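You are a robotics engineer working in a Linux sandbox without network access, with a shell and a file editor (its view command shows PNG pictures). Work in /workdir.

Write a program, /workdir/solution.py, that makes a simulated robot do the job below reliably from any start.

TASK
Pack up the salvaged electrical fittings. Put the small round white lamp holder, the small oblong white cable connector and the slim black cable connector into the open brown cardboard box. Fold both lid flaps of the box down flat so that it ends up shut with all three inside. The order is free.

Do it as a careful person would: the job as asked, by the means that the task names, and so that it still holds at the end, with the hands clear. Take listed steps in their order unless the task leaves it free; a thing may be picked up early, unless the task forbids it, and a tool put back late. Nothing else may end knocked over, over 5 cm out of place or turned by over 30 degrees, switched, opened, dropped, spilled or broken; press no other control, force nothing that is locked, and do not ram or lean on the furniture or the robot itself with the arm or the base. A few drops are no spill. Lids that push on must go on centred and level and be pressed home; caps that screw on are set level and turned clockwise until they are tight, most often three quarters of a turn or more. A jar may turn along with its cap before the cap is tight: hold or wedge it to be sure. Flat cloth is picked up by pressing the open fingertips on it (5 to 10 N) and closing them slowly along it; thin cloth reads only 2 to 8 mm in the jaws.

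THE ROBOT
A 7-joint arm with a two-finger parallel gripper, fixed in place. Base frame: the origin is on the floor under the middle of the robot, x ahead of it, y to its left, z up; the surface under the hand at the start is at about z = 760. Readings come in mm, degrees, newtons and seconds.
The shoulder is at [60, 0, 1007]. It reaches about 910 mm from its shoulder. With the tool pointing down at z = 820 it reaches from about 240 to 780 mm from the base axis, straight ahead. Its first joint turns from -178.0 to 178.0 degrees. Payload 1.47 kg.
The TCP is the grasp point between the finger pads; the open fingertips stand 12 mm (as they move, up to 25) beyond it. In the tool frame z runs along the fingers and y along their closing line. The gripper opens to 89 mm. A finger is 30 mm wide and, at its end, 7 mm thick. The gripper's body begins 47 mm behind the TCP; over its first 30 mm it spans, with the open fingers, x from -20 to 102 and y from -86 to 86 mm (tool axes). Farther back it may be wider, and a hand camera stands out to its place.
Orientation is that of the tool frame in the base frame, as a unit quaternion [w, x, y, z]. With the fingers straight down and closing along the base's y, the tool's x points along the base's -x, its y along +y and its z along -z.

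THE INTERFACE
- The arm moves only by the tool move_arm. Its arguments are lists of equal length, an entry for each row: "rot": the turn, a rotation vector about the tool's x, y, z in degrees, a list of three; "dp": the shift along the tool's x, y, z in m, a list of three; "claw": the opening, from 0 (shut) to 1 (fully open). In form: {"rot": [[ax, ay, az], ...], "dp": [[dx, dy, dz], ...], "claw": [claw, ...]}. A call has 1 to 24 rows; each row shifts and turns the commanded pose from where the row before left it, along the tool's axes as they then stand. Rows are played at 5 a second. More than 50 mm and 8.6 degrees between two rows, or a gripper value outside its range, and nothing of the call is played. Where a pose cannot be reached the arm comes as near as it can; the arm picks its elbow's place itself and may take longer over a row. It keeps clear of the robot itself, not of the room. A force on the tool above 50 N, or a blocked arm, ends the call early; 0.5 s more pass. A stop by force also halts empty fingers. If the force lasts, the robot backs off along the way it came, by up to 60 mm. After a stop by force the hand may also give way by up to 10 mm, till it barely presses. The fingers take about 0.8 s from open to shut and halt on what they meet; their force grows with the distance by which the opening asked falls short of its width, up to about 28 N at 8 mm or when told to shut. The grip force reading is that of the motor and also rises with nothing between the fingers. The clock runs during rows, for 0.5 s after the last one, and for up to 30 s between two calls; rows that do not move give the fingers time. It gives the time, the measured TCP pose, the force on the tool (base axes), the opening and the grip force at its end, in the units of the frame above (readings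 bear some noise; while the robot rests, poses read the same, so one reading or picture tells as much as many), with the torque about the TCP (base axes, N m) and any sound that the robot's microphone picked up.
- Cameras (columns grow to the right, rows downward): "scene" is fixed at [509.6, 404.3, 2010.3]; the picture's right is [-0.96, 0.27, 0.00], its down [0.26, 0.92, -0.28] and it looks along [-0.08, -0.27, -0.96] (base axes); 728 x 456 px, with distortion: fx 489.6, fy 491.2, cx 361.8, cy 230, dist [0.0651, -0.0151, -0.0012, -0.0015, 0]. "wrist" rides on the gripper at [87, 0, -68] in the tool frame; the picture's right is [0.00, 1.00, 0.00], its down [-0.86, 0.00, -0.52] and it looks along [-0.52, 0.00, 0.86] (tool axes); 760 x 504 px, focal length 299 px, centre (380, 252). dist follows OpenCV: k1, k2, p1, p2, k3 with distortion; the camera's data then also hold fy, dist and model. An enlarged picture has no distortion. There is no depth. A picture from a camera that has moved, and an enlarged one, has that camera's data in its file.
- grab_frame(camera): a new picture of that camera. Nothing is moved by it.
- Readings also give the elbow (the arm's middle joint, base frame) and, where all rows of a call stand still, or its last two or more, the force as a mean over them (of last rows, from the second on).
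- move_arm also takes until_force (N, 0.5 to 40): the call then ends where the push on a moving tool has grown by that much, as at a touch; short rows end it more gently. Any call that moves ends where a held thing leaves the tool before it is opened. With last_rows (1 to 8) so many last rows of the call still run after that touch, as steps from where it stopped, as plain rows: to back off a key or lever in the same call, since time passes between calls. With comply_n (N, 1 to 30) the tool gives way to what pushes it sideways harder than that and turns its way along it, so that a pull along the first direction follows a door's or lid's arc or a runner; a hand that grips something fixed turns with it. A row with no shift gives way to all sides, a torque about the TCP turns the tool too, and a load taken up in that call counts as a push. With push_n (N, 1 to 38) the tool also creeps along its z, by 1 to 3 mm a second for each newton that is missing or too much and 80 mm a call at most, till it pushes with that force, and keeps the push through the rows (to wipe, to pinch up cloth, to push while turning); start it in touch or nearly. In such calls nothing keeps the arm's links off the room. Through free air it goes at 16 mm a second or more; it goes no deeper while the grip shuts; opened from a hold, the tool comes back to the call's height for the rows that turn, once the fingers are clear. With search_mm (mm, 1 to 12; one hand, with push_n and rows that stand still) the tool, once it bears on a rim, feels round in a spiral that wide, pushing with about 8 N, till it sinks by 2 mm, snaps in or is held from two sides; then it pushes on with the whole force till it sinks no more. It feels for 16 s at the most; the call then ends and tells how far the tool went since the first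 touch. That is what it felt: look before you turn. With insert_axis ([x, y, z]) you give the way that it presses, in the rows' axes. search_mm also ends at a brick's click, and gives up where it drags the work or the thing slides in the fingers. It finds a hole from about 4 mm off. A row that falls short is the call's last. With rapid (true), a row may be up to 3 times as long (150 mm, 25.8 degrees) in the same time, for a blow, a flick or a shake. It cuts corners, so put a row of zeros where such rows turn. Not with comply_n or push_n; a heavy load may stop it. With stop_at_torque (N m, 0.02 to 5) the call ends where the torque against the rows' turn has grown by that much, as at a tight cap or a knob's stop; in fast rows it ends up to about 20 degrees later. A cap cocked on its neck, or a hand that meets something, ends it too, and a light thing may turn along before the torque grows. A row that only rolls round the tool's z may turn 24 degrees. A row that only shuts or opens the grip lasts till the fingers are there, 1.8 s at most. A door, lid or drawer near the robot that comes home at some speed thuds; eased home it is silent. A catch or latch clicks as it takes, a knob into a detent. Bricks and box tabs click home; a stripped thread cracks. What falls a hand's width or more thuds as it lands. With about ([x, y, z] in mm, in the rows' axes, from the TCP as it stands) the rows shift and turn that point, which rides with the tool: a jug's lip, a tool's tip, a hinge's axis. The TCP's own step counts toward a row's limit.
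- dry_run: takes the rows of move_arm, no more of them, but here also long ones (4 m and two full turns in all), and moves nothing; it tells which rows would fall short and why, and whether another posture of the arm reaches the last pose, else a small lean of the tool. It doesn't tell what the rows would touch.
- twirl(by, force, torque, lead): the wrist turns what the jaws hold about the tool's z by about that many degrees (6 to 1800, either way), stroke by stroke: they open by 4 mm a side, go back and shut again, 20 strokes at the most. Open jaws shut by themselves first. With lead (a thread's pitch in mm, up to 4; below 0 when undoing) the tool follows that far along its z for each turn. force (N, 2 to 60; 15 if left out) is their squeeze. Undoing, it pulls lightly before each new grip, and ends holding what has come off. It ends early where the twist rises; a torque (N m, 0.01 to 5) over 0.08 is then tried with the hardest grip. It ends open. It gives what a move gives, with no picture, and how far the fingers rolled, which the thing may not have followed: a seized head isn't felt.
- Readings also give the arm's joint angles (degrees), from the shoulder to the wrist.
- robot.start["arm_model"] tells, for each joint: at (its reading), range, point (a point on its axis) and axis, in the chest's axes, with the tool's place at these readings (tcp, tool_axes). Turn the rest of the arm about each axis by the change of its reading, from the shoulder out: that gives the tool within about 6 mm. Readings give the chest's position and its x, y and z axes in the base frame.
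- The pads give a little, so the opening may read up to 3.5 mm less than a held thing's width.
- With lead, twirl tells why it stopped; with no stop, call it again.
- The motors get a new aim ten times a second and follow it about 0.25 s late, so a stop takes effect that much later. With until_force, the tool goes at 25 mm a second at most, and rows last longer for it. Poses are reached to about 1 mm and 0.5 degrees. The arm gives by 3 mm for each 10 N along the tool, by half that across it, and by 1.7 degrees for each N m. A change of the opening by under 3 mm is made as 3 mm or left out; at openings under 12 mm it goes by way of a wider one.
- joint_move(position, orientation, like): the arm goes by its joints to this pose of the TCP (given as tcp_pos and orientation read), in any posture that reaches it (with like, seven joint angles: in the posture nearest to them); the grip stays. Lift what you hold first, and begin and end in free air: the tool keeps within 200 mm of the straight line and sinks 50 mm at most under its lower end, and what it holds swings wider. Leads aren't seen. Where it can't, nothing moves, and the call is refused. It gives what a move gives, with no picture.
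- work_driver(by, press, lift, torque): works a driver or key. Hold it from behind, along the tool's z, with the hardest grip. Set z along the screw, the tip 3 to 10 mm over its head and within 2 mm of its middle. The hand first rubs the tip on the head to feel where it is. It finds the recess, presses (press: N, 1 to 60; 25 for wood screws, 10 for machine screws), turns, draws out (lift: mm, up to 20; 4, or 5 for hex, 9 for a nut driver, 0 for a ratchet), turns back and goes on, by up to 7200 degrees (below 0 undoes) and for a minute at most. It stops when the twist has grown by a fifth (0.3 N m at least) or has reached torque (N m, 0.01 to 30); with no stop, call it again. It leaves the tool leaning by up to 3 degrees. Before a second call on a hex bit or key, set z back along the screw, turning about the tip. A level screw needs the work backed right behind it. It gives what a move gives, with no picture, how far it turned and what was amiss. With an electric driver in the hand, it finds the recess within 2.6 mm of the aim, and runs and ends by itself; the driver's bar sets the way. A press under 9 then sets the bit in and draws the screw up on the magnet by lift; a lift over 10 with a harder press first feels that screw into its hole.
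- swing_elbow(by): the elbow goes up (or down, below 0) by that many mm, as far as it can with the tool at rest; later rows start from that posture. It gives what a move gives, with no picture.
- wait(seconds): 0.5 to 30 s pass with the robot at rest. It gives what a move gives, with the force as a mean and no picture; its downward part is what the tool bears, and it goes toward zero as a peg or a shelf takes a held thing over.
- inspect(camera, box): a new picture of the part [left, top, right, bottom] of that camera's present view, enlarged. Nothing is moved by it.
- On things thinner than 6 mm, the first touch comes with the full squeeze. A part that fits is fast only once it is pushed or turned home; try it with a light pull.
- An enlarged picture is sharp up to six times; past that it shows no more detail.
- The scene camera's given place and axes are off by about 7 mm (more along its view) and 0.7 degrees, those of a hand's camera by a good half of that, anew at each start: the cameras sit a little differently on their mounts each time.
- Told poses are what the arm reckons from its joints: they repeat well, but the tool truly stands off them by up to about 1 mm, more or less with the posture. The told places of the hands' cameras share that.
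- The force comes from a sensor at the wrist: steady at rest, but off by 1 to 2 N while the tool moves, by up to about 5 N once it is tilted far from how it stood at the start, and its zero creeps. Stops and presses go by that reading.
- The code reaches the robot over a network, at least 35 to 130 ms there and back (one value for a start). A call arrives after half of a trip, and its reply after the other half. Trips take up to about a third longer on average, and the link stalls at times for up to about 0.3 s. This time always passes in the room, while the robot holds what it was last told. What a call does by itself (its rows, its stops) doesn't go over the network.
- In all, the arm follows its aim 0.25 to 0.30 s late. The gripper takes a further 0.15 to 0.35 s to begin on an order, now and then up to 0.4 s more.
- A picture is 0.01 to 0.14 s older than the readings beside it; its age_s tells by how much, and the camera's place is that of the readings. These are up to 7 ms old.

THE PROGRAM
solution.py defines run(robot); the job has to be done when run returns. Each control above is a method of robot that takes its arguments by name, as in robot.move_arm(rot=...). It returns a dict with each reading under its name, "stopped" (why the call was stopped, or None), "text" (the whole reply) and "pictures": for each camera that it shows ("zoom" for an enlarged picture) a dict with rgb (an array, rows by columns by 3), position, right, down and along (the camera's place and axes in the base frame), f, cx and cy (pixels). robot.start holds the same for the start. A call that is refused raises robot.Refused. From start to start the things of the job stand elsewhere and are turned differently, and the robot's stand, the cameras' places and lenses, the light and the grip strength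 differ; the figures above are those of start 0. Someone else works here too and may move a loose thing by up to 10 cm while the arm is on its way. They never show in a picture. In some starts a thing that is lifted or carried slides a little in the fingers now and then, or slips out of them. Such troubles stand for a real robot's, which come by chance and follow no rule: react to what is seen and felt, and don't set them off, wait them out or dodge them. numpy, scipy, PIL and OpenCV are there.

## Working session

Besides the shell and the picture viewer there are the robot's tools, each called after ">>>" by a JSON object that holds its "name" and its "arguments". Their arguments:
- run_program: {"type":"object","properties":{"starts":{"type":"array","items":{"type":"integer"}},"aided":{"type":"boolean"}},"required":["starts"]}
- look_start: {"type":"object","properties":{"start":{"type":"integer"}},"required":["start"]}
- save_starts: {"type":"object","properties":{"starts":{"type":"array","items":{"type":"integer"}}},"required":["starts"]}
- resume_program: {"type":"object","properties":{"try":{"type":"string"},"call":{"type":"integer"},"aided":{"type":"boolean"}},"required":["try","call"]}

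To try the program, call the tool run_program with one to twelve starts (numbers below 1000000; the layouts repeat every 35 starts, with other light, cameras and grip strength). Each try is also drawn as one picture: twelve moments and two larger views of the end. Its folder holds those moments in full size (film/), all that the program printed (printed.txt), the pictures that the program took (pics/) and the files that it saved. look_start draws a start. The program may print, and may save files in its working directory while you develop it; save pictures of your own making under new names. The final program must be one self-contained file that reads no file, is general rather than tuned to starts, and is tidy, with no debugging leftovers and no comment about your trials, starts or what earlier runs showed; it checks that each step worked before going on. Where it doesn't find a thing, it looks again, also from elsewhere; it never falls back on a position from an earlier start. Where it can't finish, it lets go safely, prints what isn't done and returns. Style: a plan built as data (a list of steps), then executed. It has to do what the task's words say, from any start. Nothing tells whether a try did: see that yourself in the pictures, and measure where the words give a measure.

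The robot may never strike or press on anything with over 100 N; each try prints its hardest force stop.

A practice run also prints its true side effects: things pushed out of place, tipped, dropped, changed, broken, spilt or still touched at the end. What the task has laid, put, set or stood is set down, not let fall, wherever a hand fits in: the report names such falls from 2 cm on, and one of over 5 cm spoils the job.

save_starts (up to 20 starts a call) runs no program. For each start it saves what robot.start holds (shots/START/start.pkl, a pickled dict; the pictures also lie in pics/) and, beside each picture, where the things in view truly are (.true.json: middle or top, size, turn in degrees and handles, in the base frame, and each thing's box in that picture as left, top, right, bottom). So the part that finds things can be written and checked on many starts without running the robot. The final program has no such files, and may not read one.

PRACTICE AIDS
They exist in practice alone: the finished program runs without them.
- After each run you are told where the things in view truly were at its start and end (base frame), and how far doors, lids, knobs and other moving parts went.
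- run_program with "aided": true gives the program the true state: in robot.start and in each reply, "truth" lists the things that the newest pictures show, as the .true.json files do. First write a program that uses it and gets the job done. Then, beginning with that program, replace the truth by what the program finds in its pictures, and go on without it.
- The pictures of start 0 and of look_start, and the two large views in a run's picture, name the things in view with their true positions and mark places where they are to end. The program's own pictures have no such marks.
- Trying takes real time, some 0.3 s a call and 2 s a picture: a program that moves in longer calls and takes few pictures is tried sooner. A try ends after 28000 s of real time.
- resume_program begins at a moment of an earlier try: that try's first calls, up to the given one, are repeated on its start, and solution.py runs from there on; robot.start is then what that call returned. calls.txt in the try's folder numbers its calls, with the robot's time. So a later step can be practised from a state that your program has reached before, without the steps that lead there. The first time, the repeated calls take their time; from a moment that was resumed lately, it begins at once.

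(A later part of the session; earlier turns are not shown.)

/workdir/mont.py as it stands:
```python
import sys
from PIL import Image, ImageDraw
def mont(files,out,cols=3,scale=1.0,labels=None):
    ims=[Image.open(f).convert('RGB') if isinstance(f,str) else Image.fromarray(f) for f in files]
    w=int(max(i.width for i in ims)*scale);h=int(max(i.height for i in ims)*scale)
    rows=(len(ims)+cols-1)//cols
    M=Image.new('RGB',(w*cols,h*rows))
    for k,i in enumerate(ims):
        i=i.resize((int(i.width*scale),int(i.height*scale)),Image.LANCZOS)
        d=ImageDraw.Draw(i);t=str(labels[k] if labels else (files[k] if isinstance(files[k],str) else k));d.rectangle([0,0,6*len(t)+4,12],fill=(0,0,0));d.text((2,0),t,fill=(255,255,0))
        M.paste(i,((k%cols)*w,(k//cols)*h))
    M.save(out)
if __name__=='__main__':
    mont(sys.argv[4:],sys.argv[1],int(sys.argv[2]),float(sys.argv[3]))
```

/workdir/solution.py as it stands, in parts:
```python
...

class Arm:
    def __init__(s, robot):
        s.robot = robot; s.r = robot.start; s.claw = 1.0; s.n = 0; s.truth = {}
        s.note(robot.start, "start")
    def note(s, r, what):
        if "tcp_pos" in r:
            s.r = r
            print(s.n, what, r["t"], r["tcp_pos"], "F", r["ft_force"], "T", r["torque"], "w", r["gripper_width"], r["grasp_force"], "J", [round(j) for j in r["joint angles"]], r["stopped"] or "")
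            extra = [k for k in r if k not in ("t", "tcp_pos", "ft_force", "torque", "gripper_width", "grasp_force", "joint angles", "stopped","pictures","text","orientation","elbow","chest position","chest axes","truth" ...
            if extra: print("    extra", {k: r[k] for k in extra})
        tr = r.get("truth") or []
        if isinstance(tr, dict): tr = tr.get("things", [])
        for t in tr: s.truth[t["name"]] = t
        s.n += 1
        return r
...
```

View /workdir/viz/a.png

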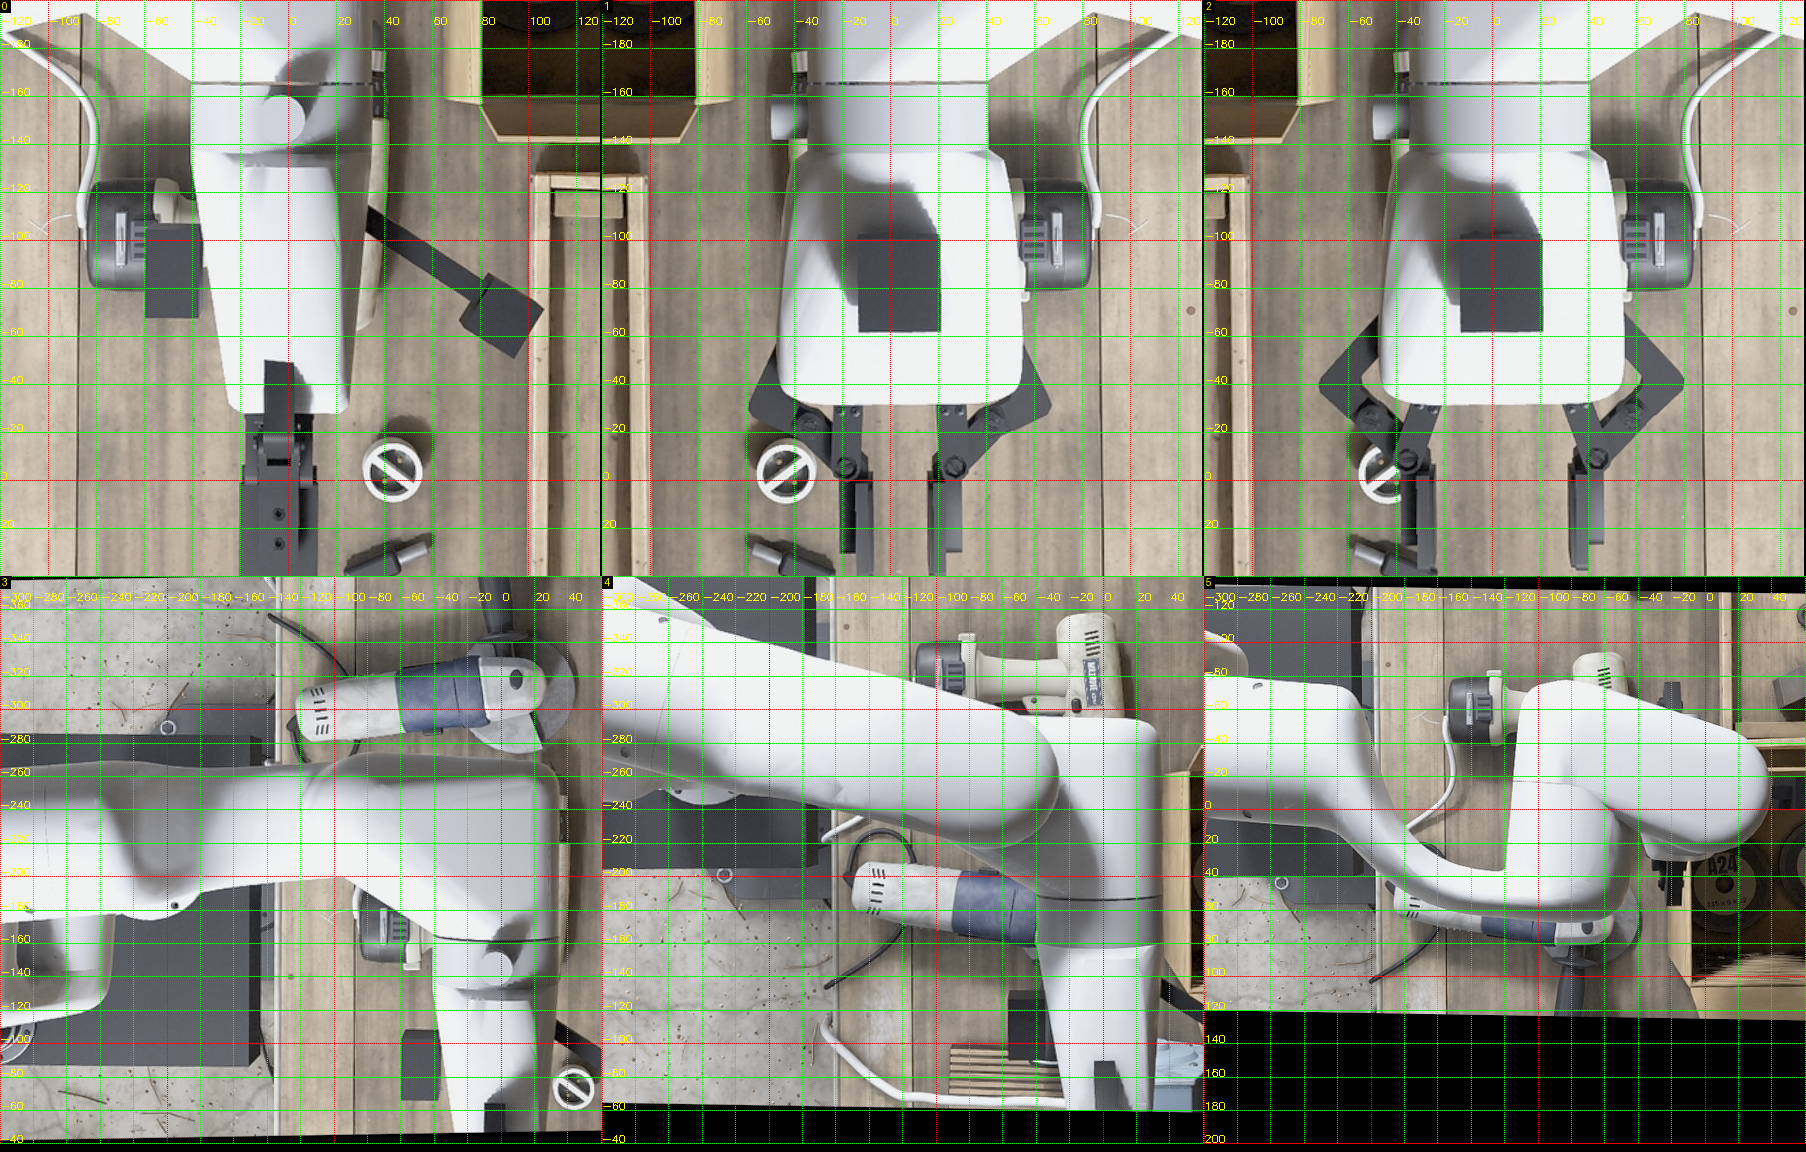

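```bash
cd /workdir; cat > dev/lib1.py <<'E'
import time, pickle
import numpy as np
from scipy.spatial.transform import Rotation
SHOULDER = np.array([60.0, 0.0, 1007.0])
LENS = np.array([87.0, 0.0, -68.0])

def axes(pose):
    c, s = np.cos(np.radians(pose[3])), np.sin(np.radians(pose[3]))
    tilt = Rotation.from_rotvec([pose[5], -pose[4], 0.0], degrees=True).as_matrix()
    return tilt @ np.array([[c, s, 0], [s, -c, 0], [0, 0, -1.0]])

def bearing(p):
    return np.degrees(np.arctan2(p[1] - SHOULDER[1], p[0] - SHOULDER[0]))

def heading(a):
    return np.array([np.cos(np.radians(a)), np.sin(np.radians(a))])

def wrap(a):
    return (a + 180) % 360 - 180

def pose_of(r):
    w, x, y, z = r["orientation"]
    R = Rotation.from_quat([x, y, z, w]).as_matrix()
    lean = R[:2, 2] / max(np.hypot(*R[:2, 2]), 1e-9) * np.degrees(np.arccos(np.clip(-R[2, 2], -1, 1)))
    flat = Rotation.from_rotvec([lean[1], -lean[0], 0.0], degrees=True).as_matrix().T @ R
    near = bearing(r["tcp_pos"]) - r["joint angles"][6]
    return np.r_[r["tcp_pos"], near + wrap(np.degrees(np.arctan2(flat[1, 0], flat[0, 0])) - near), lean]

def view_pose(lens, yaw, lean):
    pose = np.r_[0, 0, 0, yaw, lean * heading(yaw)]
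    pose[:3] = np.array(lens) - axes(pose) @ LENS
    return pose

class Arm:
    def __init__(s, robot):
        s.robot = robot; s.r = robot.start; s.claw = 1.0; s.n = 0; s.truth = {}; s.log = []
        s.note(robot.start, "start")
    def note(s, r, what):
        if "tcp_pos" in r:
            s.r = r
            print(s.n, what, r["t"], np.round(pose_of(r), 1).tolist(), "F", r["ft_force"], "w", r["gripper_width"], r["grasp_force"], "J", [round(j) for j in r["joint angles"]], (r["stopped"] or "")[:70])
            extra = [k for k in r if k not in ("t", "tcp_pos", "ft_force", "torque", "gripper_width", "grasp_force", "joint angles", "stopped","pictures","text","orientation","elbow","chest position","chest axes","truth","arm_model","joints allow a turn about the tool's z of", "mean force")]
            if extra: print("    extra", {k: r[k] for k in extra})
        for t in r.get("truth") or []:
            if "centre" in t: s.truth[t["name"]] = t
        s.n += 1
        return r
    @property
    def pose(s): return pose_of(s.r)
    def go(s, way, step=45.0, turn=8.0, claw=None, **kw):
        if claw is not None: s.claw = claw
        rows = []; a = s.pose
        for b in way:
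            b = np.array(b, float); d = b - a
            n = max(1, int(np.ceil(max(np.linalg.norm(d[:3]) / step, (abs(d[3]) + np.hypot(*d[4:])) / turn))))
            for k in range(n):
                p, q = a + d * k / n, a + d * (k + 1) / n
                R = axes(p)
                rows.append((Rotation.from_matrix(R.T @ axes(q)).as_rotvec(degrees=True).tolist(), (R.T @ (q - p)[:3] / 1000).tolist()))
            a = b
        for i in range(0, len(rows), 24):
            c = rows[i:i + 24]
            r = s.note(s.robot.move_arm(rot=[x[0] for x in c], dp=[x[1] for x in c], claw=[s.claw] * len(c), **kw), "move")
            if r["stopped"]: break
        return r
    def grip(s, claw, n=1):
        s.claw = claw
        return s.note(s.robot.move_arm(rot=[[0, 0, 0]] * n, dp=[[0, 0, 0]] * n, claw=[claw] * n), "grip")
    def jm(s, pose, like=None):
        x, y, z, w = Rotation.from_matrix(axes(pose)).as_quat()
        return s.note(s.robot.joint_move(position=[float(v) for v in pose[:3]], orientation=[w, x, y, z], like=like or [bearing(pose), 0, 0, 90, 0, 100, 0]), "jm")
    def pic(s, tag, box=None, camera="wrist"):
        r = s.robot.inspect(camera=camera, box=box) if box else s.robot.grab_frame(camera=camera)
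        s.note(r, "pic")
        p = list(r["pictures"].values())[0]
        s.log.append(dict(tag=tag, pic=p, pose=s.pose, width=s.r["gripper_width"], truth=dict(s.truth)))
        return p
NAMES = ("white lamp holder", "white cable connector", "black cable connector")
E
cat dev/lib1.py > solution.py; cat >> solution.py <<'E'

def run(robot):
    a = Arm(robot)
    T = a.truth
    b = (np.array(T["back box flap"]["pivot"]) + T["front box flap"]["pivot"]) / 2
    a.jm(view_pose([470, 0, 1330], 0, 25))
    a.pic("wide0")
    for k, (dx, dy, z, yaw, lean) in enumerate([(-170, 0, 1330, 0, 48), (0, 0, 1300, 0, 28)]):
        a.go([view_pose([b[0] + dx, b[1] + dy, z], yaw, lean)]); a.pic(f"box{k}")
    a.go([view_pose([470, 300, 1330], 0, 25)]); a.pic("wide1")
    for yaw in (100, -60):
        a.go([view_pose([430, 250, 1230], yaw, 8)]); a.pic(f"cal{yaw}")
    for i, n in enumerate(NAMES):
        c = np.array(T[n]["centre"])
        az = bearing(c); e = heading(az); s = heading(az + 90)
        o = SHOULDER[:2] + e * max(380, np.linalg.norm(c[:2] - SHOULDER[:2]) - 20)
        for k, d in enumerate([-50 * e - 50 * s, -50 * e + 50 * s, 0 * e]):
            a.go([view_pose([*(o + d), 1230], az, 18)]); a.pic(f"scan{i}{k}", [152, 0, 608, 302])
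    pickle.dump(a.log, open("log.pkl", "wb"))
    import sys
E
sed -i 's/^            print(s.n, what/            if s.verbose or r["stopped"]: print(s.n, what/; s/^class Arm:/class Arm:\n    verbose = False/' solution.py dev/lib1.py
```

```text
(no output)
```

>>> {"name": "run_program", "arguments": {"starts": [1,6,13,15,18], "aided": true}}

```text
start 1: the program ran to its end; ended at 33 s after 30 calls; force stops 0; side effects: none; picture: runs/008_start1/film.png
truly, at the start (base frame, mm): white lamp holder middle [533.0, 290.0, 772.0], turned -153.0 degrees; cardboard box top [660.0, -130.0, 764.0], turned 0.0 degrees; white cable connector middle [351.0, 450.0, 769.0], turned -30.0 degrees; black cable connector middle [498.0, 405.0, 767.0], turned 55.0 degrees; back box flap middle [660.0, -26.0, 1025.0], turned to 100.0 degrees (shut 0.0, open 150.0); front box flap middle [660.0, -234.0, 1025.0], turned to 100.0 degrees (shut 0.0, open 150.0)
truly, at the end (base frame, mm): white lamp holder middle [533.0, 290.0, 772.0], turned -153.0 degrees; cardboard box top [660.0, -130.0, 764.0], turned 0.0 degrees; white cable connector middle [351.0, 450.0, 769.0], turned -30.0 degrees; black cable connector middle [498.0, 405.0, 767.0], turned 55.0 degrees; back box flap middle [660.0, -26.0, 1025.0], turned to 100.0 degrees (shut 0.0, open 150.0); front box flap middle [660.0, -234.0, 1025.0], turned to 100.0 degrees (shut 0.0, open 150.0); burred flat bar middle [515.0, 530.0, 764.0], turned -86.0 degrees; blunt centre punch middle [570.0, 521.0, 765.0], turned -96.0 degrees
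truly, parts that move: back box flap turns from 0 (shut) to 150 (open) degrees: 100 at the start, 100 to 100 on the way, 100 at the end; front box flap turns from 0 (shut) to 150 (open) degrees: 100 at the start, 100 to 100 on the way, 100 at the end; drill direction switch slides from 0 (shut) to 5 (open) mm: 0 at the start, 0 to 0 on the way, 0 at the end; spindle lock button slides from 0 (shut) to 3 (open) mm: -0 at the start, -0 to -0 on the way, -0 at the end; drill trigger slides from 0 (shut) to 8 (open) mm: -0 at the start, -0 to -0 on the way, -0 at the end; angle grinder switch slides from 0 (shut) to 9 (open) mm: -0 at the start, -0 to -0 on the way, -0 at the end; drill torque collar turns from 0 (shut) to 120 (open) degrees: 0 at the start, 0 to 0 on the way, 0 at the end; bench grinder switch turns from 0 (shut) to 60 (open) degrees: 0 at the start, 0 to 0 on the way, 0 at the end

start 6: the program ran to its end; ended at 40 s after 30 calls; force stops 0; side effects: none; picture: runs/008_start6/film.png
truly, at the start (base frame, mm): white lamp holder middle [483.0, 210.0, 772.0], turned -180.0 degrees; cardboard box top [660.0, -130.0, 764.0], turned 0.0 degrees; white cable connector middle [406.0, 409.0, 769.0], turned 177.0 degrees; black cable connector middle [557.0, 221.0, 767.0], turned 57.0 degrees; back box flap middle [660.0, -26.0, 1025.0], turned to 100.0 degrees (shut 0.0, open 150.0); front box flap middle [660.0, -234.0, 1025.0], turned to 100.0 degrees (shut 0.0, open 150.0); bench grinder switch middle [441.0, -326.0, 888.0], turned to 0.0 degrees (shut 0.0, open 60.0); spindle lock button middle [439.0, -179.0, 844.0], slid to -0.0 (shut 0.0, open 3.0)
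truly, at the end (base frame, mm): white lamp holder middle [483.0, 210.0, 772.0], turned -180.0 degrees; cardboard box top [660.0, -130.0, 764.0], turned 0.0 degrees; white cable connector middle [406.0, 409.0, 769.0], turned 177.0 degrees; black cable connector middle [557.0, 221.0, 767.0], turned 57.0 degrees; back box flap middle [660.0, -26.0, 1025.0], turned to 100.0 degrees (shut 0.0, open 150.0); front box flap middle [660.0, -234.0, 1025.0], turned to 100.0 degrees (shut 0.0, open 150.0); drill direction switch middle [445.0, 32.0, 809.0], slid to 0.0 (shut 0.0, open 5.0); electric drill middle [392.0, 50.0, 797.0], turned -90.0 degrees; drill trigger middle [419.0, 16.0, 793.0], slid to -0.0 (shut 0.0, open 8.0); wooden crate middle [685.0, 188.0, 819.0], turned -90.0 degrees; drill torque collar middle [468.0, -37.0, 790.0], turned to 0.0 degrees (shut 0.0, open 120.0); steel ring middle [700.0, 170.0, 774.0], turned -90.0 degrees; notched steel block middle [709.0, 93.0, 789.0], turned -90.0 degrees; wooden batten middle [673.0, 36.0, 781.0], turned -90.0 degrees; drill chuck middle [471.0, -71.0, 790.0], turned to 0.0 degrees (shut 0.0, open 360.0)
truly, parts that move: back box flap turns from 0 (shut) to 150 (open) degrees: 100 at the start, 100 to 100 on the way, 100 at the end; front box flap turns from 0 (shut) to 150 (open) degrees: 100 at the start, 100 to 100 on the way, 100 at the end; bench grinder switch turns from 0 (shut) to 60 (open) degrees: 0 at the start, 0 to 0 on the way, 0 at the end; spindle lock button slides from 0 (shut) to 3 (open) mm: -0 at the start, -0 to -0 on the way, -0 at the end; drill direction switch slides from 0 (shut) to 5 (open) mm: 0 at the start, 0 to 0 on the way, 0 at the end; drill trigger slides from 0 (shut) to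 8 (open) mm: -0 at the start, -0 to -0 on the way, -0 at the end; angle grinder switch slides from 0 (shut) to 9 (open) mm: -0 at the start, -0 to -0 on the way, -0 at the end; drill torque collar turns from 0 (shut) to 120 (open) degrees: 0 at the start, 0 to 0 on the way, 0 at the end

start 13: the program ran to its end; ended at 36 s after 30 calls; force stops 0; side effects: none; picture: runs/008_start13/film.png
truly, at the start (base frame, mm): white lamp holder middle [539.0, 104.0, 772.0], turned 93.0 degrees; cardboard box top [660.0, -130.0, 764.0], turned 0.0 degrees; white cable connector middle [402.0, 265.0, 769.0], turned -135.0 degrees; black cable connector middle [556.0, 237.0, 767.0], turned -78.0 degrees; back box flap middle [660.0, -26.0, 1025.0], turned to 100.0 degrees (shut 0.0, open 150.0); front box flap middle [660.0, -234.0, 1025.0], turned to 100.0 degrees (shut 0.0, open 150.0)
truly, at the end (base frame, mm): white lamp holder middle [539.0, 104.0, 772.0], turned 93.0 degrees; cardboard box top [660.0, -130.0, 764.0], turned 0.0 degrees; white cable connector middle [402.0, 265.0, 769.0], turned -135.0 degrees; black cable connector middle [556.0, 237.0, 767.0], turned -78.0 degrees; back box flap middle [660.0, -26.0, 1025.0], turned to 100.0 degrees (shut 0.0, open 150.0); front box flap middle [660.0, -234.0, 1025.0], turned to 100.0 degrees (shut 0.0, open 150.0); drill direction switch middle [445.0, 32.0, 809.0], slid to 0.0 (shut 0.0, open 5.0); electric drill middle [392.0, 50.0, 797.0], turned -90.0 degrees; drill trigger middle [419.0, 16.0, 793.0], slid to -0.0 (shut 0.0, open 8.0); wooden crate middle [685.0, 188.0, 819.0], turned -90.0 degrees; drill torque collar middle [468.0, -37.0, 790.0], turned to 0.0 degrees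 (shut 0.0, open 120.0); steel ring middle [700.0, 170.0, 774.0], turned -90.0 degrees; notched steel block middle [709.0, 93.0, 789.0], turned -90.0 degrees; wooden batten middle [673.0, 36.0, 781.0], turned -90.0 degrees; drill chuck middle [471.0, -71.0, 790.0], turned to 0.0 degrees (shut 0.0, open 360.0)
truly, parts that move: back box flap turns from 0 (shut) to 150 (open) degrees: 100 at the start, 100 to 100 on the way, 100 at the end; front box flap turns from 0 (shut) to 150 (open) degrees: 100 at the start, 100 to 100 on the way, 100 at the end; drill direction switch slides from 0 (shut) to 5 (open) mm: 0 at the start, 0 to 0 on the way, 0 at the end; spindle lock button slides from 0 (shut) to 3 (open) mm: -0 at the start, -0 to -0 on the way, -0 at the end; drill trigger slides from 0 (shut) to 8 (open) mm: -0 at the start, -0 to -0 on the way, -0 at the end; angle grinder switch slides from 0 (shut) to 9 (open) mm: -0 at the start, -0 to -0 on the way, -0 at the end; drill torque collar turns from 0 (shut) to 120 (open) degrees: 0 at the start, 0 to 0 on the way, 0 at the end; bench grinder switch turns from 0 (shut) to 60 (open) degrees: 0 at the start, 0 to 0 on the way, 0 at the end

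start 15: the program ran to its end; ended at 37 s after 30 calls; force stops 0; side effects: none; picture: runs/008_start15/film.png
truly, at the start (base frame, mm): white lamp holder middle [533.0, 365.0, 772.0], turned -108.0 degrees; cardboard box top [660.0, -80.0, 764.0], turned 0.0 degrees; white cable connector middle [444.0, 504.0, 769.0], turned 88.0 degrees; black cable connector middle [601.0, 450.0, 767.0], turned 9.0 degrees; back box flap middle [660.0, 24.0, 1025.0], turned to 100.0 degrees (shut 0.0, open 150.0); front box flap middle [660.0, -184.0, 1025.0], turned to 100.0 degrees (shut 0.0, open 150.0)
truly, at the end (base frame, mm): white lamp holder middle [533.0, 365.0, 772.0], turned -108.0 degrees; cardboard box top [660.0, -80.0, 764.0], turned 0.0 degrees; white cable connector middle [444.0, 504.0, 769.0], turned 88.0 degrees; black cable connector middle [601.0, 450.0, 767.0], turned 9.0 degrees; back box flap middle [660.0, 24.0, 1025.0], turned to 100.0 degrees (shut 0.0, open 150.0); front box flap middle [660.0, -184.0, 1025.0], turned to 100.0 degrees (shut 0.0, open 150.0); burred flat bar middle [515.0, 580.0, 764.0], turned -86.0 degrees; blunt centre punch middle [570.0, 571.0, 765.0], turned -96.0 degrees; wooden crate middle [685.0, 238.0, 819.0], turned -90.0 degrees; wheel dresser middle [630.0, 584.0, 771.0], turned -88.0 degrees; steel ring middle [700.0, 220.0, 774.0], turned -90.0 degrees
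truly, parts that move: back box flap turns from 0 (shut) to 150 (open) degrees: 100 at the start, 100 to 100 on the way, 100 at the end; front box flap turns from 0 (shut) to 150 (open) degrees: 100 at the start, 100 to 100 on the way, 100 at the end; spindle lock button slides from 0 (shut) to 3 (open) mm: -0 at the start, -0 to -0 on the way, -0 at the end; angle grinder switch slides from 0 (shut) to 9 (open) mm: -0 at the start, -0 to -0 on the way, -0 at the end; drill direction switch slides from 0 (shut) to 5 (open) mm: 0 at the start, 0 to 0 on the way, 0 at the end; bench grinder switch turns from 0 (shut) to 60 (open) degrees: 0 at the start, 0 to 0 on the way, 0 at the end; drill trigger slides from 0 (shut) to 8 (open) mm: -0 at the start, -0 to -0 on the way, -0 at the end; drill torque collar turns from 0 (shut) to 120 (open) degrees: 0 at the start, 0 to 0 on the way, 0 at the end

start 18: the program ran to its end; ended at 39 s after 30 calls; force stops 0; side effects: none; picture: runs/008_start18/film.png
truly, at the start (base frame, mm): white lamp holder middle [544.0, 5.0, 772.0], turned -92.0 degrees; cardboard box top [660.0, -180.0, 764.0], turned 0.0 degrees; white cable connector middle [423.0, 283.0, 769.0], turned -53.0 degrees; black cable connector middle [441.0, 494.0, 767.0], turned -89.0 degrees; back box flap middle [660.0, -76.0, 1025.0], turned to 100.0 degrees (shut 0.0, open 150.0); front box flap middle [660.0, -284.0, 1025.0], turned to 100.0 degrees (shut 0.0, open 150.0)
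truly, at the end (base frame, mm): white lamp holder middle [544.0, 5.0, 772.0], turned -92.0 degrees; cardboard box top [660.0, -180.0, 764.0], turned 0.0 degrees; white cable connector middle [423.0, 283.0, 769.0], turned -53.0 degrees; black cable connector middle [441.0, 494.0, 767.0], turned -89.0 degrees; back box flap middle [660.0, -76.0, 1025.0], turned to 100.0 degrees (shut 0.0, open 150.0); front box flap middle [660.0, -284.0, 1025.0], turned to 100.0 degrees (shut 0.0, open 150.0); burred flat bar middle [515.0, 480.0, 764.0], turned -86.0 degrees; blunt centre punch middle [570.0, 471.0, 765.0], turned -96.0 degrees; wheel dresser middle [630.0, 484.0, 771.0], turned -88.0 degrees
truly, parts that move: back box flap turns from 0 (shut) to 150 (open) degrees: 100 at the start, 100 to 100 on the way, 100 at the end; front box flap turns from 0 (shut) to 150 (open) degrees: 100 at the start, 100 to 100 on the way, 100 at the end; drill direction switch slides from 0 (shut) to 5 (open) mm: 0 at the start, 0 to 0 on the way, 0 at the end; drill trigger slides from 0 (shut) to 8 (open) mm: -0 at the start, -0 to -0 on the way, -0 at the end; spindle lock button slides from 0 (shut) to 3 (open) mm: -0 at the start, -0 to -0 on the way, -0 at the end; bench grinder switch turns from 0 (shut) to 60 (open) degrees: 0 at the start, 0 to 0 on the way, 0 at the end; angle grinder switch slides from 0 (shut) to 9 (open) mm: -0 at the start, -0 to -0 on the way, -0 at the end; drill chuck turns from 0 (shut) to 360 (open) degrees: 0 at the start, 0 to 0 on the way, 0 at the end
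```

```bash
cd /workdir
cat runs/008_*/printed.txt | cut -c1-200 | head; python3 - <<'E'
import pickle
from mont import mont
L=pickle.load(open('runs/008_start13/log.pkl','rb'))
s=[l for l in L if l['tag'] in ('wide0','box0','box1','wide1','cal100','cal-60','scan02','scan20','scan22')]
mont([l['pic']['rgb'] for l in s],'viz/a.png',3,0.8,[l['tag'] for l in s])
E
```

```text
(no output)
```

View /workdir/viz/a.png

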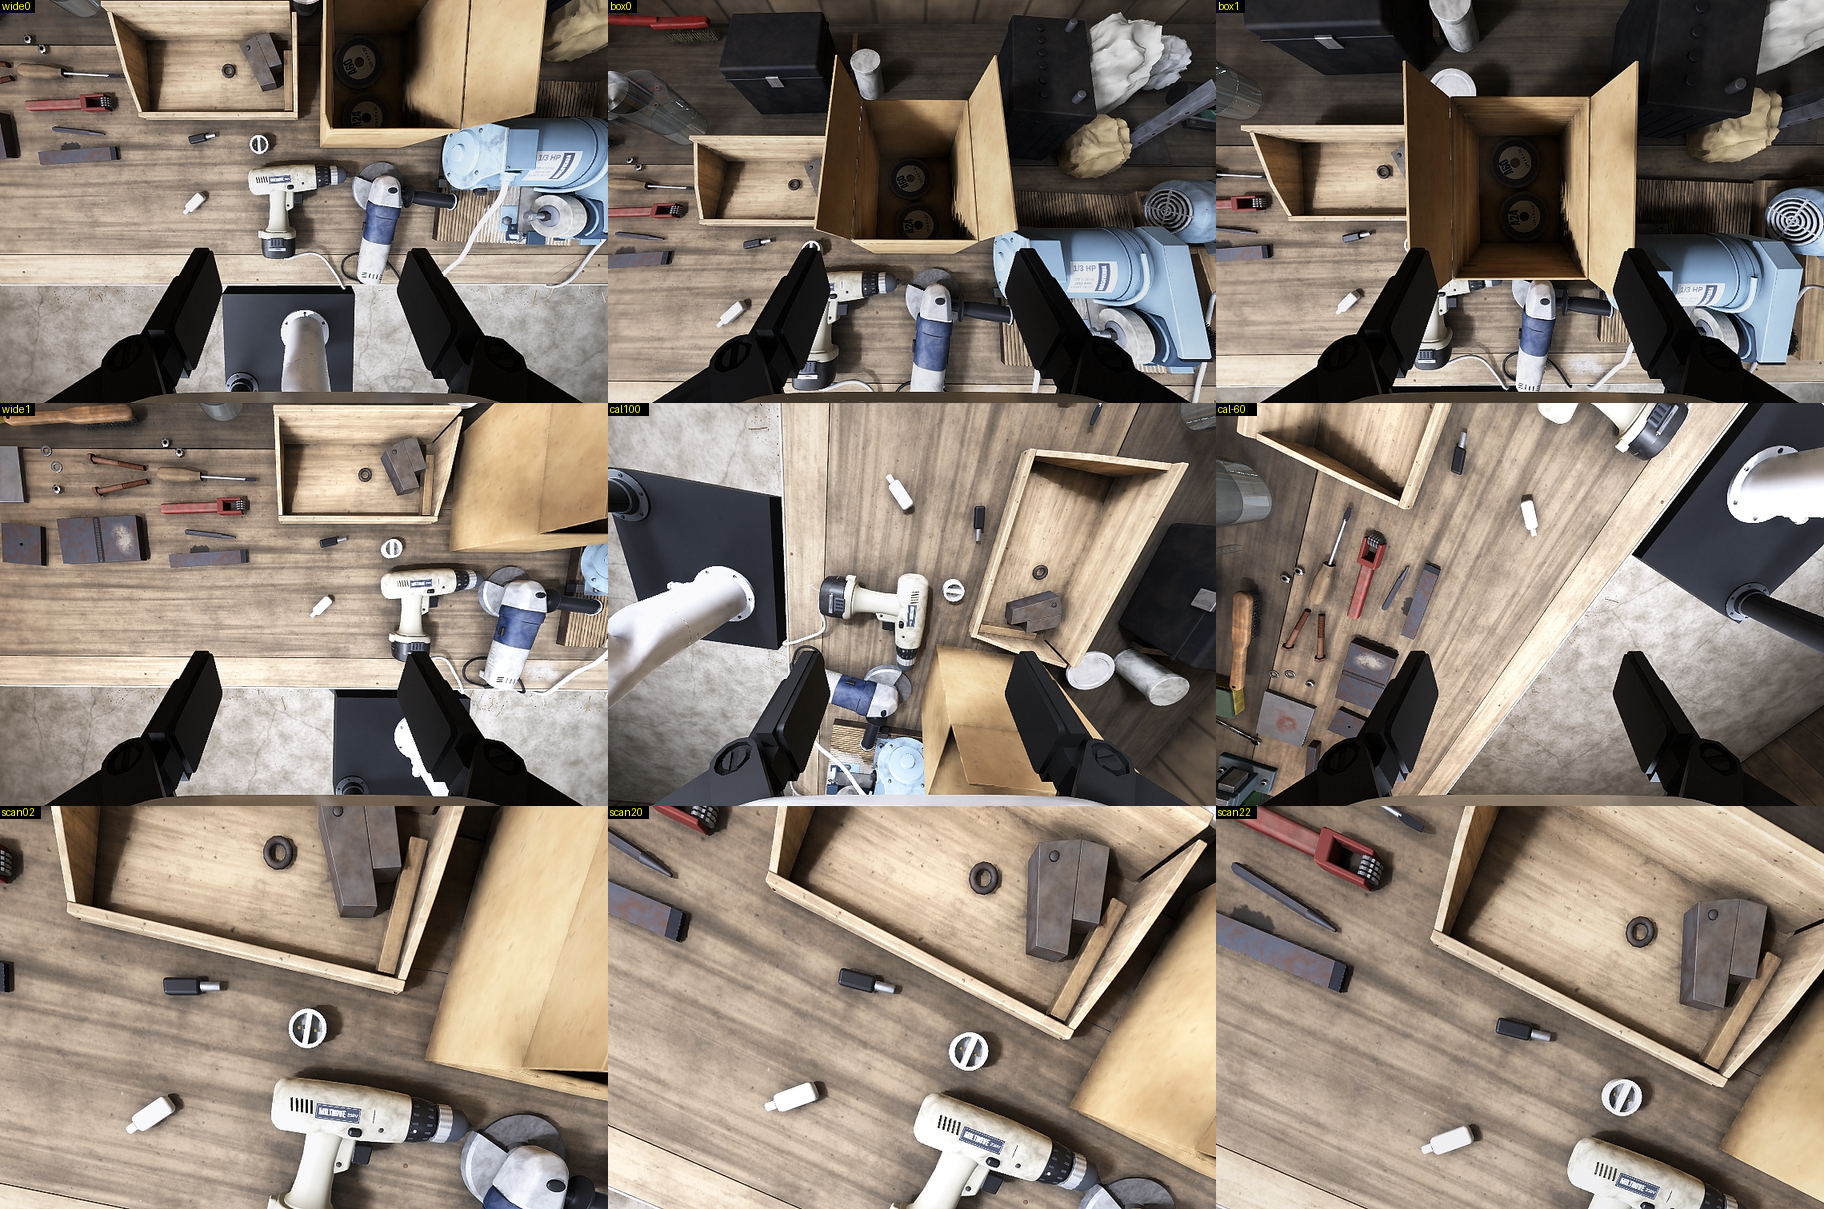

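```bash
cd /workdir; cat > dev/cal.py <<'E'
import pickle,sys,time,glob,numpy as np,cv2
sys.path[:0]=['/workdir','/workdir/dev']
from lib1 import *
from mont import mont
from scipy.optimize import least_squares
BENCH=760.
class View:
    def __init__(s,pic,mount=np.zeros(6)):
        s.rgb=pic['rgb']; s.f=pic['f']; s.c=np.array([pic['cx'],pic['cy']]); s.told=np.array(pic['position']),np.array([pic['right'],pic['down'],pic['along']]).T
        s.remount(mount)
    def remount(s,m):
        s.eye=s.told[0]+s.told[1]@m[:3]; s.R=s.told[1]@Rotation.from_rotvec(m[3:],degrees=True).as_matrix(); return s
    def pix(s,P):
        q=(P-s.eye)@s.R
        return s.c-0.5+s.f*q[...,:2]/np.maximum(q[...,2:],1)
    def hit(s,uv,z):
        d=np.concatenate([(uv-s.c+0.5)/s.f,np.ones(uv.shape[:-1]+(1,))],-1)@s.R.T
        return s.eye+d*((z-s.eye[2])/d[...,2])[...,None]
    def plan(s,img,lo,size,step,z):
        K=np.array([[s.f,0,s.c[0]-.5],[0,s.f,s.c[1]-.5],[0,0,1]])
        H=K@s.R.T@np.array([[step,0,lo[0]-s.eye[0]],[0,step,lo[1]-s.eye[1]],[0,0,z-s.eye[2]]])
        return cv2.warpPerspective(img,H,size,flags=cv2.INTER_LINEAR|cv2.WARP_INVERSE_MAP)
def calibrate(views):
    lo,size,step=np.array([240,-300]),(400,700),1.4
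    sift=cv2.SIFT_create(contrastThreshold=0.01)
    F=[]
    for v in views:
        g=cv2.cvtColor(v.rgb,cv2.COLOR_RGB2GRAY); m=np.zeros_like(g); m[4:(305 if v.f<310 else -4),4:-4]=255
        k,d=sift.detectAndCompute(v.plan(g,lo,size,step,BENCH),v.plan(m,lo,size,step,BENCH))
        P=np.array([[*(lo+step*np.array(a.pt)),BENCH] for a in k]); F.append((P,d,v.pix(P)))
    pairs=[]
    for i in range(len(views)):
        for j in range(i):
            near=(np.linalg.norm(F[i][0][:,None]-F[j][0][None],axis=2)<30).astype('u1')
            ms=[m[0] for m in cv2.BFMatcher().knnMatch(F[i][1],F[j][1],2,near) if len(m)==2 and m[0].distance<0.7*m[1].distance]
            if ms: pairs.append((i,j,F[i][2][[m.queryIdx for m in ms]],F[j][2][[m.trainIdx for m in ms]]))
    def res(m):
        for v in views: v.remount(m)
        return np.concatenate([(views[i].hit(a,BENCH)-views[j].hit(b,BENCH))[:,:2].ravel() for i,j,a,b in pairs]+[m/[4,4,4,.4,.4,.4]*0.5])
    m=np.zeros(6)
    for sc in (4,1.5,0.6): m=least_squares(res,m,loss='cauchy',f_scale=sc).x
    r=res(m)[:-6].reshape(-1,2); e=np.linalg.norm(r,axis=1)
    return m,len(e),(e<1.2).sum(),np.median(e)
if __name__=='__main__':
  for f in sorted(glob.glob('runs/008_*/log.pkl')):
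    L={l['tag']:l for l in pickle.load(open(f,'rb'))}
    for tags in (['wide0','wide1','cal100','cal-60'],['wide0','wide1','cal100'],['wide0','wide1','box0','box1'],list(L)):
        t=time.time();m,n,k,e=calibrate([View(L[t]['pic']) for t in tags]); print(f[9:16],len(tags),np.round(m,2),n,k,round(e,2),round(time.time()-t,1))
    pickle.dump(m,open(f.replace('log','mount'),'wb'))
E
python3 dev/cal.py
```

```text
start1/ 4 [-3.9  -4.64  6.55 -0.09 -0.44  0.47] 4073 2138 1.12 3.4
start1/ 3 [-3.1  -4.11  6.67 -0.02 -0.52  0.48] 2177 1104 1.17 1.8
start1/ 4 [59.32  0.5   9.   -0.96 -0.52  0.39] 2137 496 2.77 1.9
start1/ 15 [-4.03 -4.22  6.53 -0.05 -0.4   0.42] 45444 27014 0.96 18.0
start13 4 [-2.61 -1.32 -2.14 -0.15 -0.05 -0.08] 5963 4438 0.49 2.7
start13 3 [-2.27 -0.35 -1.63 -0.04 -0.07 -0.08] 3168 2126 0.55 1.2
start13 4 [-1.9338e+02 -3.5200e+00  1.8000e-01 -1.1100e+00 -2.1000e-01 -3.0000e-01] 3047 1042 1.77 1.5
start13 15 [-2.41 -0.82 -2.33 -0.1  -0.07 -0.08] 62891 45994 0.58 15.4
start15 4 [-2.64 -4.45  1.36 -0.23  0.69  0.52] 4461 2980 0.67 1.4
start15 3 [-2.03 -3.08  2.   -0.07  0.65  0.53] 2192 1316 0.76 0.7
start15 4 [103.38  -7.21   1.37  -0.52   0.72   0.32] 1908 809 1.74 0.7
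start15 15 [-2.68 -3.68  1.18 -0.15  0.67  0.58] 64242 44182 0.72 11.9
start18 4 [ 0.04 -1.44 -1.4  -0.11  0.36 -0.1 ] 6083 4448 0.6 2.4
start18 3 [ 0.81 -0.31 -0.68  0.03  0.3  -0.09] 3261 2221 0.64 1.5
start18 4 [-3.5538e+02 -2.5700e+00  7.6000e-01 -3.5000e-01  2.4000e-01  7.0000e-02] 2860 1293 1.63 1.5
start18 15 [ 0.25 -0.7  -0.94 -0.02  0.34 -0.14] 53816 40728 0.57 14.0
start6/ 4 [ 1.8  -3.84  0.31 -0.07 -0.01 -0.1 ] 5969 4497 0.54 2.6
start6/ 3 [ 1.86 -2.4   0.87  0.08  0.   -0.11] 3109 2190 0.47 1.4
start6/ 4 [ 1.192e+01 -2.370e+00  7.300e-01  7.000e-02  1.000e-02 -1.500e-01] 2974 1526 1.08 1.7
start6/ 15 [ 1.7  -2.99  0.2   0.03  0.02 -0.14] 67316 52716 0.48 14.6
```

```bash
cd /workdir; cat > dev/st.py <<'E'
from cal import *
def relief(ref,others):
    def gray(v): return cv2.GaussianBlur(np.log(cv2.cvtColor(v.rgb,cv2.COLOR_RGB2GRAY).astype('f4')+25),(0,0),0.8)
    box=lambda a:cv2.GaussianBlur(a,(0,0),2.4)
    def norm(g):
        g=g-cv2.GaussianBlur(g,(0,0),3)
        return g/np.sqrt(box(g*g)+0.006**2)
    a=norm(gray(ref)); B=[norm(gray(v)) for v in others]
    h,w=a.shape; top=ref.eye[2]-BENCH
    Z=ref.eye[2]-1/np.linspace(1/(top+12),1/(top-200),72)
    c=np.array([[0,0],[w,0],[w,h],[0,h]],'f4')
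    S=np.empty((len(Z),h,w),'f4')
    for k,z in enumerate(Z):
        s=[]
        for v,b in zip(others,B):
            H=cv2.getPerspectiveTransform(c,v.pix(ref.hit(c,z)).astype('f4'))
            s.append(box(a*cv2.warpPerspective(b,H,(w,h),flags=cv2.INTER_LINEAR|cv2.WARP_INVERSE_MAP)))
        S[k]=np.mean(s,0)
    k=S.argmax(0).clip(1,len(Z)-2)
    lo,mid,hi=[np.take_along_axis(S,(k+d)[None],0)[0] for d in (-1,0,1)]
    z=np.interp(k+np.clip(0.5*(hi-lo)/np.maximum(2*mid-lo-hi,1e-4),-.5,.5),np.arange(len(Z)),Z)
    for d in range(-4,5): np.put_along_axis(S,(k+d).clip(0,len(Z)-1)[None],-1,0)
    good=(mid>0.55)&(mid-S.max(0)>0.12)
    d=np.where(good,k*16,-16).astype('i2'); cv2.filterSpeckles(d,-16,60,16)
    return z,d>=0
if __name__=='__main__':
    ims=[]
    for s,i in ((13,2),(1,2),(18,0)):
        L={l['tag']:l for l in pickle.load(open(f'runs/008_start{s}/log.pkl','rb'))}; m=pickle.load(open(f'runs/008_start{s}/mount.pkl','rb'))
        V=[View(L[f'scan{i}{k}']['pic'],m) for k in range(3)]
        t=time.time();z,g=relief(V[2],V[:2]);print(time.time()-t)
        col=cv2.applyColorMap((np.sqrt(np.clip(z-758,0,150)/150)*255).astype('u1'),cv2.COLORMAP_TURBO)[...,::-1]*g[...,None]
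        uv=np.stack(np.meshgrid(np.arange(760),np.arange(504)),-1); P=V[2].hit(uv,z)[g]
        if s==13:
            for x in range(585,640,4):
                q=P[(abs(P[:,0]-x)<2)&(P[:,1]>100)&(P[:,1]<300)]; print(x,np.round(np.percentile(q[:,2],[10,50,90])) if len(q) else None,end='; ')
        ims+=[V[2].rgb,col]
    mont(ims[0::2]+ims[1::2],'viz/a.png',3,0.8)
E
cd /workdir; PYTHONPATH=dev python3 dev/st.py
```

```text
Traceback (most recent call last):
  File "/workdir/dev/st.py", line 1, in <module>
    from cal import *
  File "/workdir/dev/cal.py", line 1, in <module>
    import pickle,sys,time,glob,numpy as np,cv2
ModuleNotFoundError: No module named 'cv2'
```

View /workdir/viz/a.png

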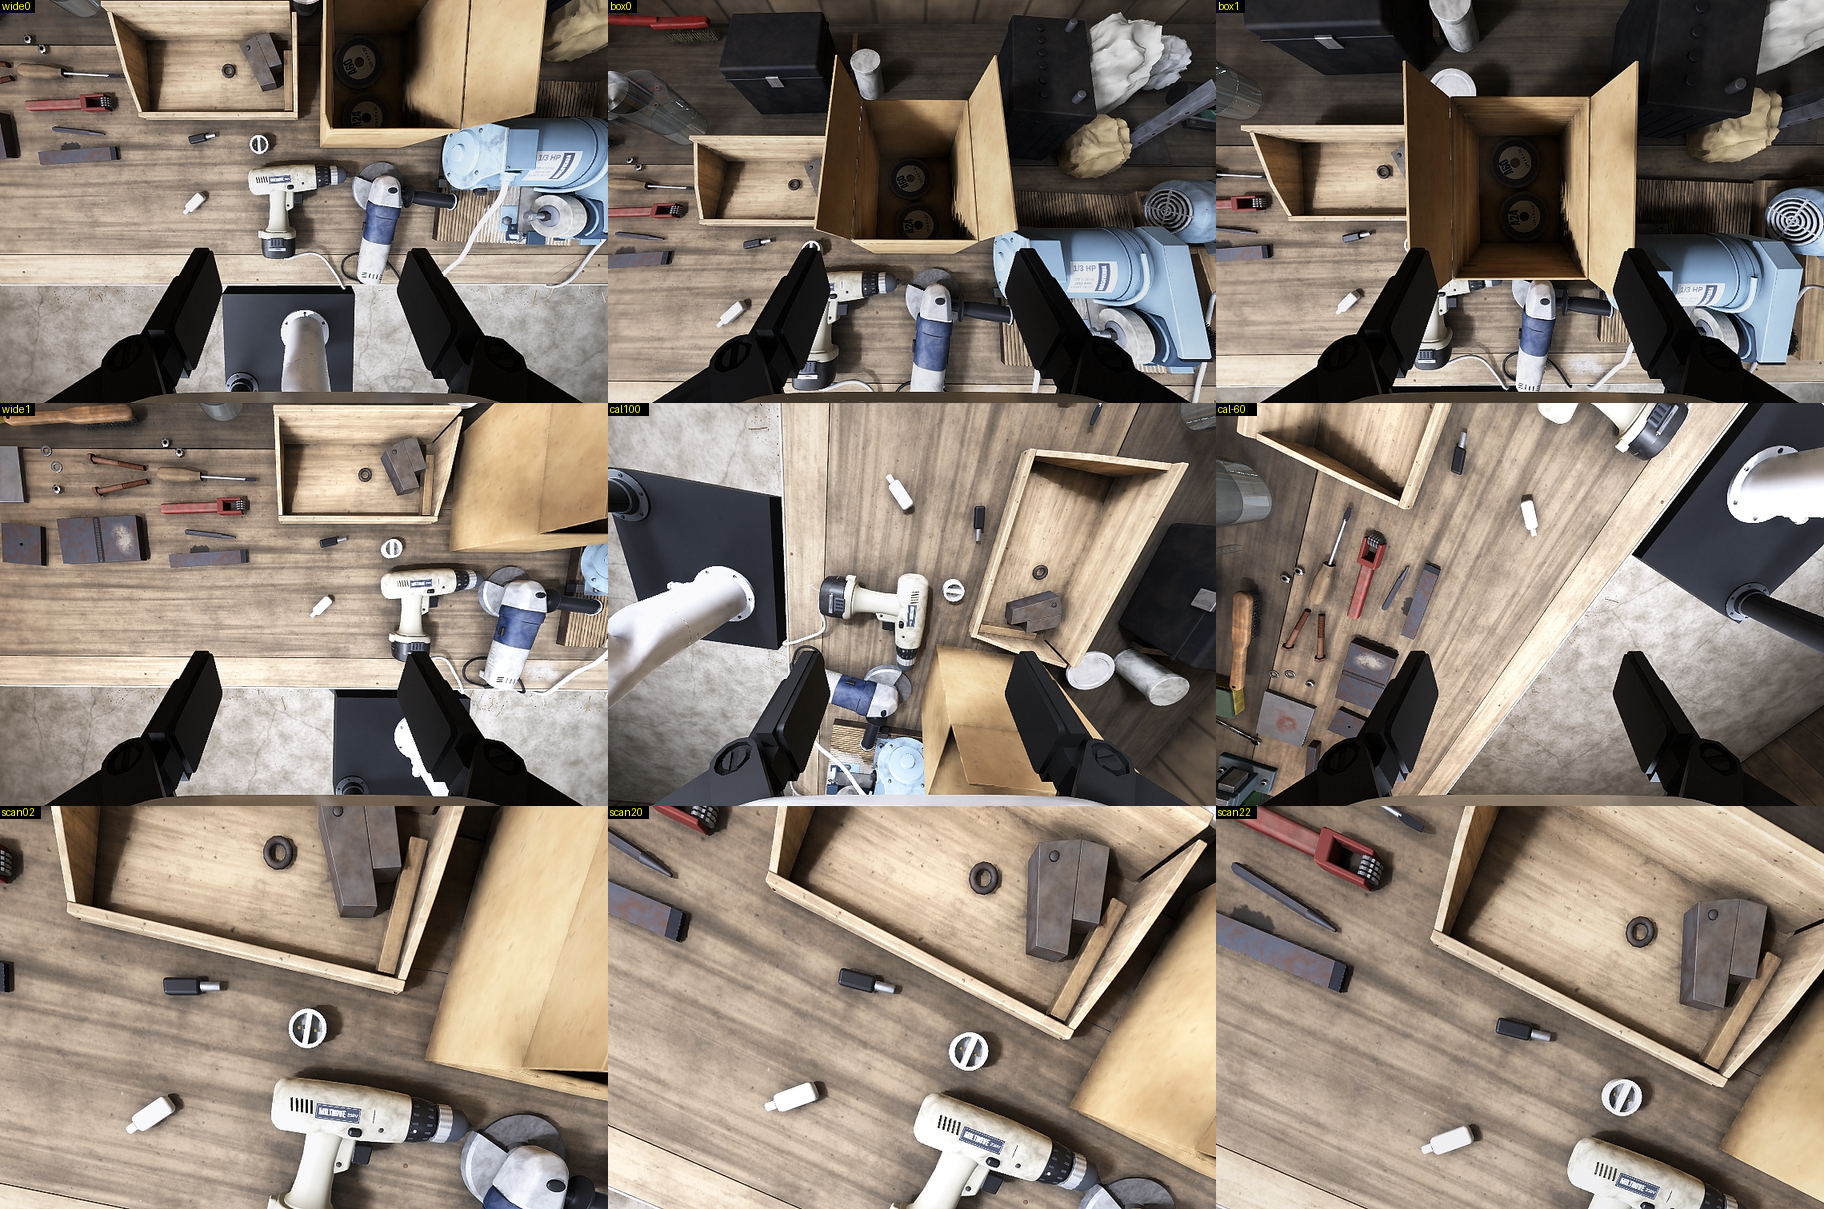

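```bash
cd /workdir; python3 dev/st.py && python3 -c "
from PIL import Image
i=Image.open('viz/a.png'); i.resize((1368,605)).save('viz/a.png')"
```

```text
0.72088623046875
585 [757. 759. 761.]; 589 [756. 759. 760.]; 593 [764. 767. 768.]; 597 [763. 766. 798.]; 601 [799. 799. 800.]; 605 [797. 798. 799.]; 609 [795. 796. 797.]; 613 None; 617 [766. 772. 774.]; 621 [765. 770. 774.]; 625 [767. 769. 771.]; 629 [767. 768. 770.]; 633 [768. 769. 770.]; 637 [768. 769. 770.]; 0.4683821201324463
0.526871919631958
```

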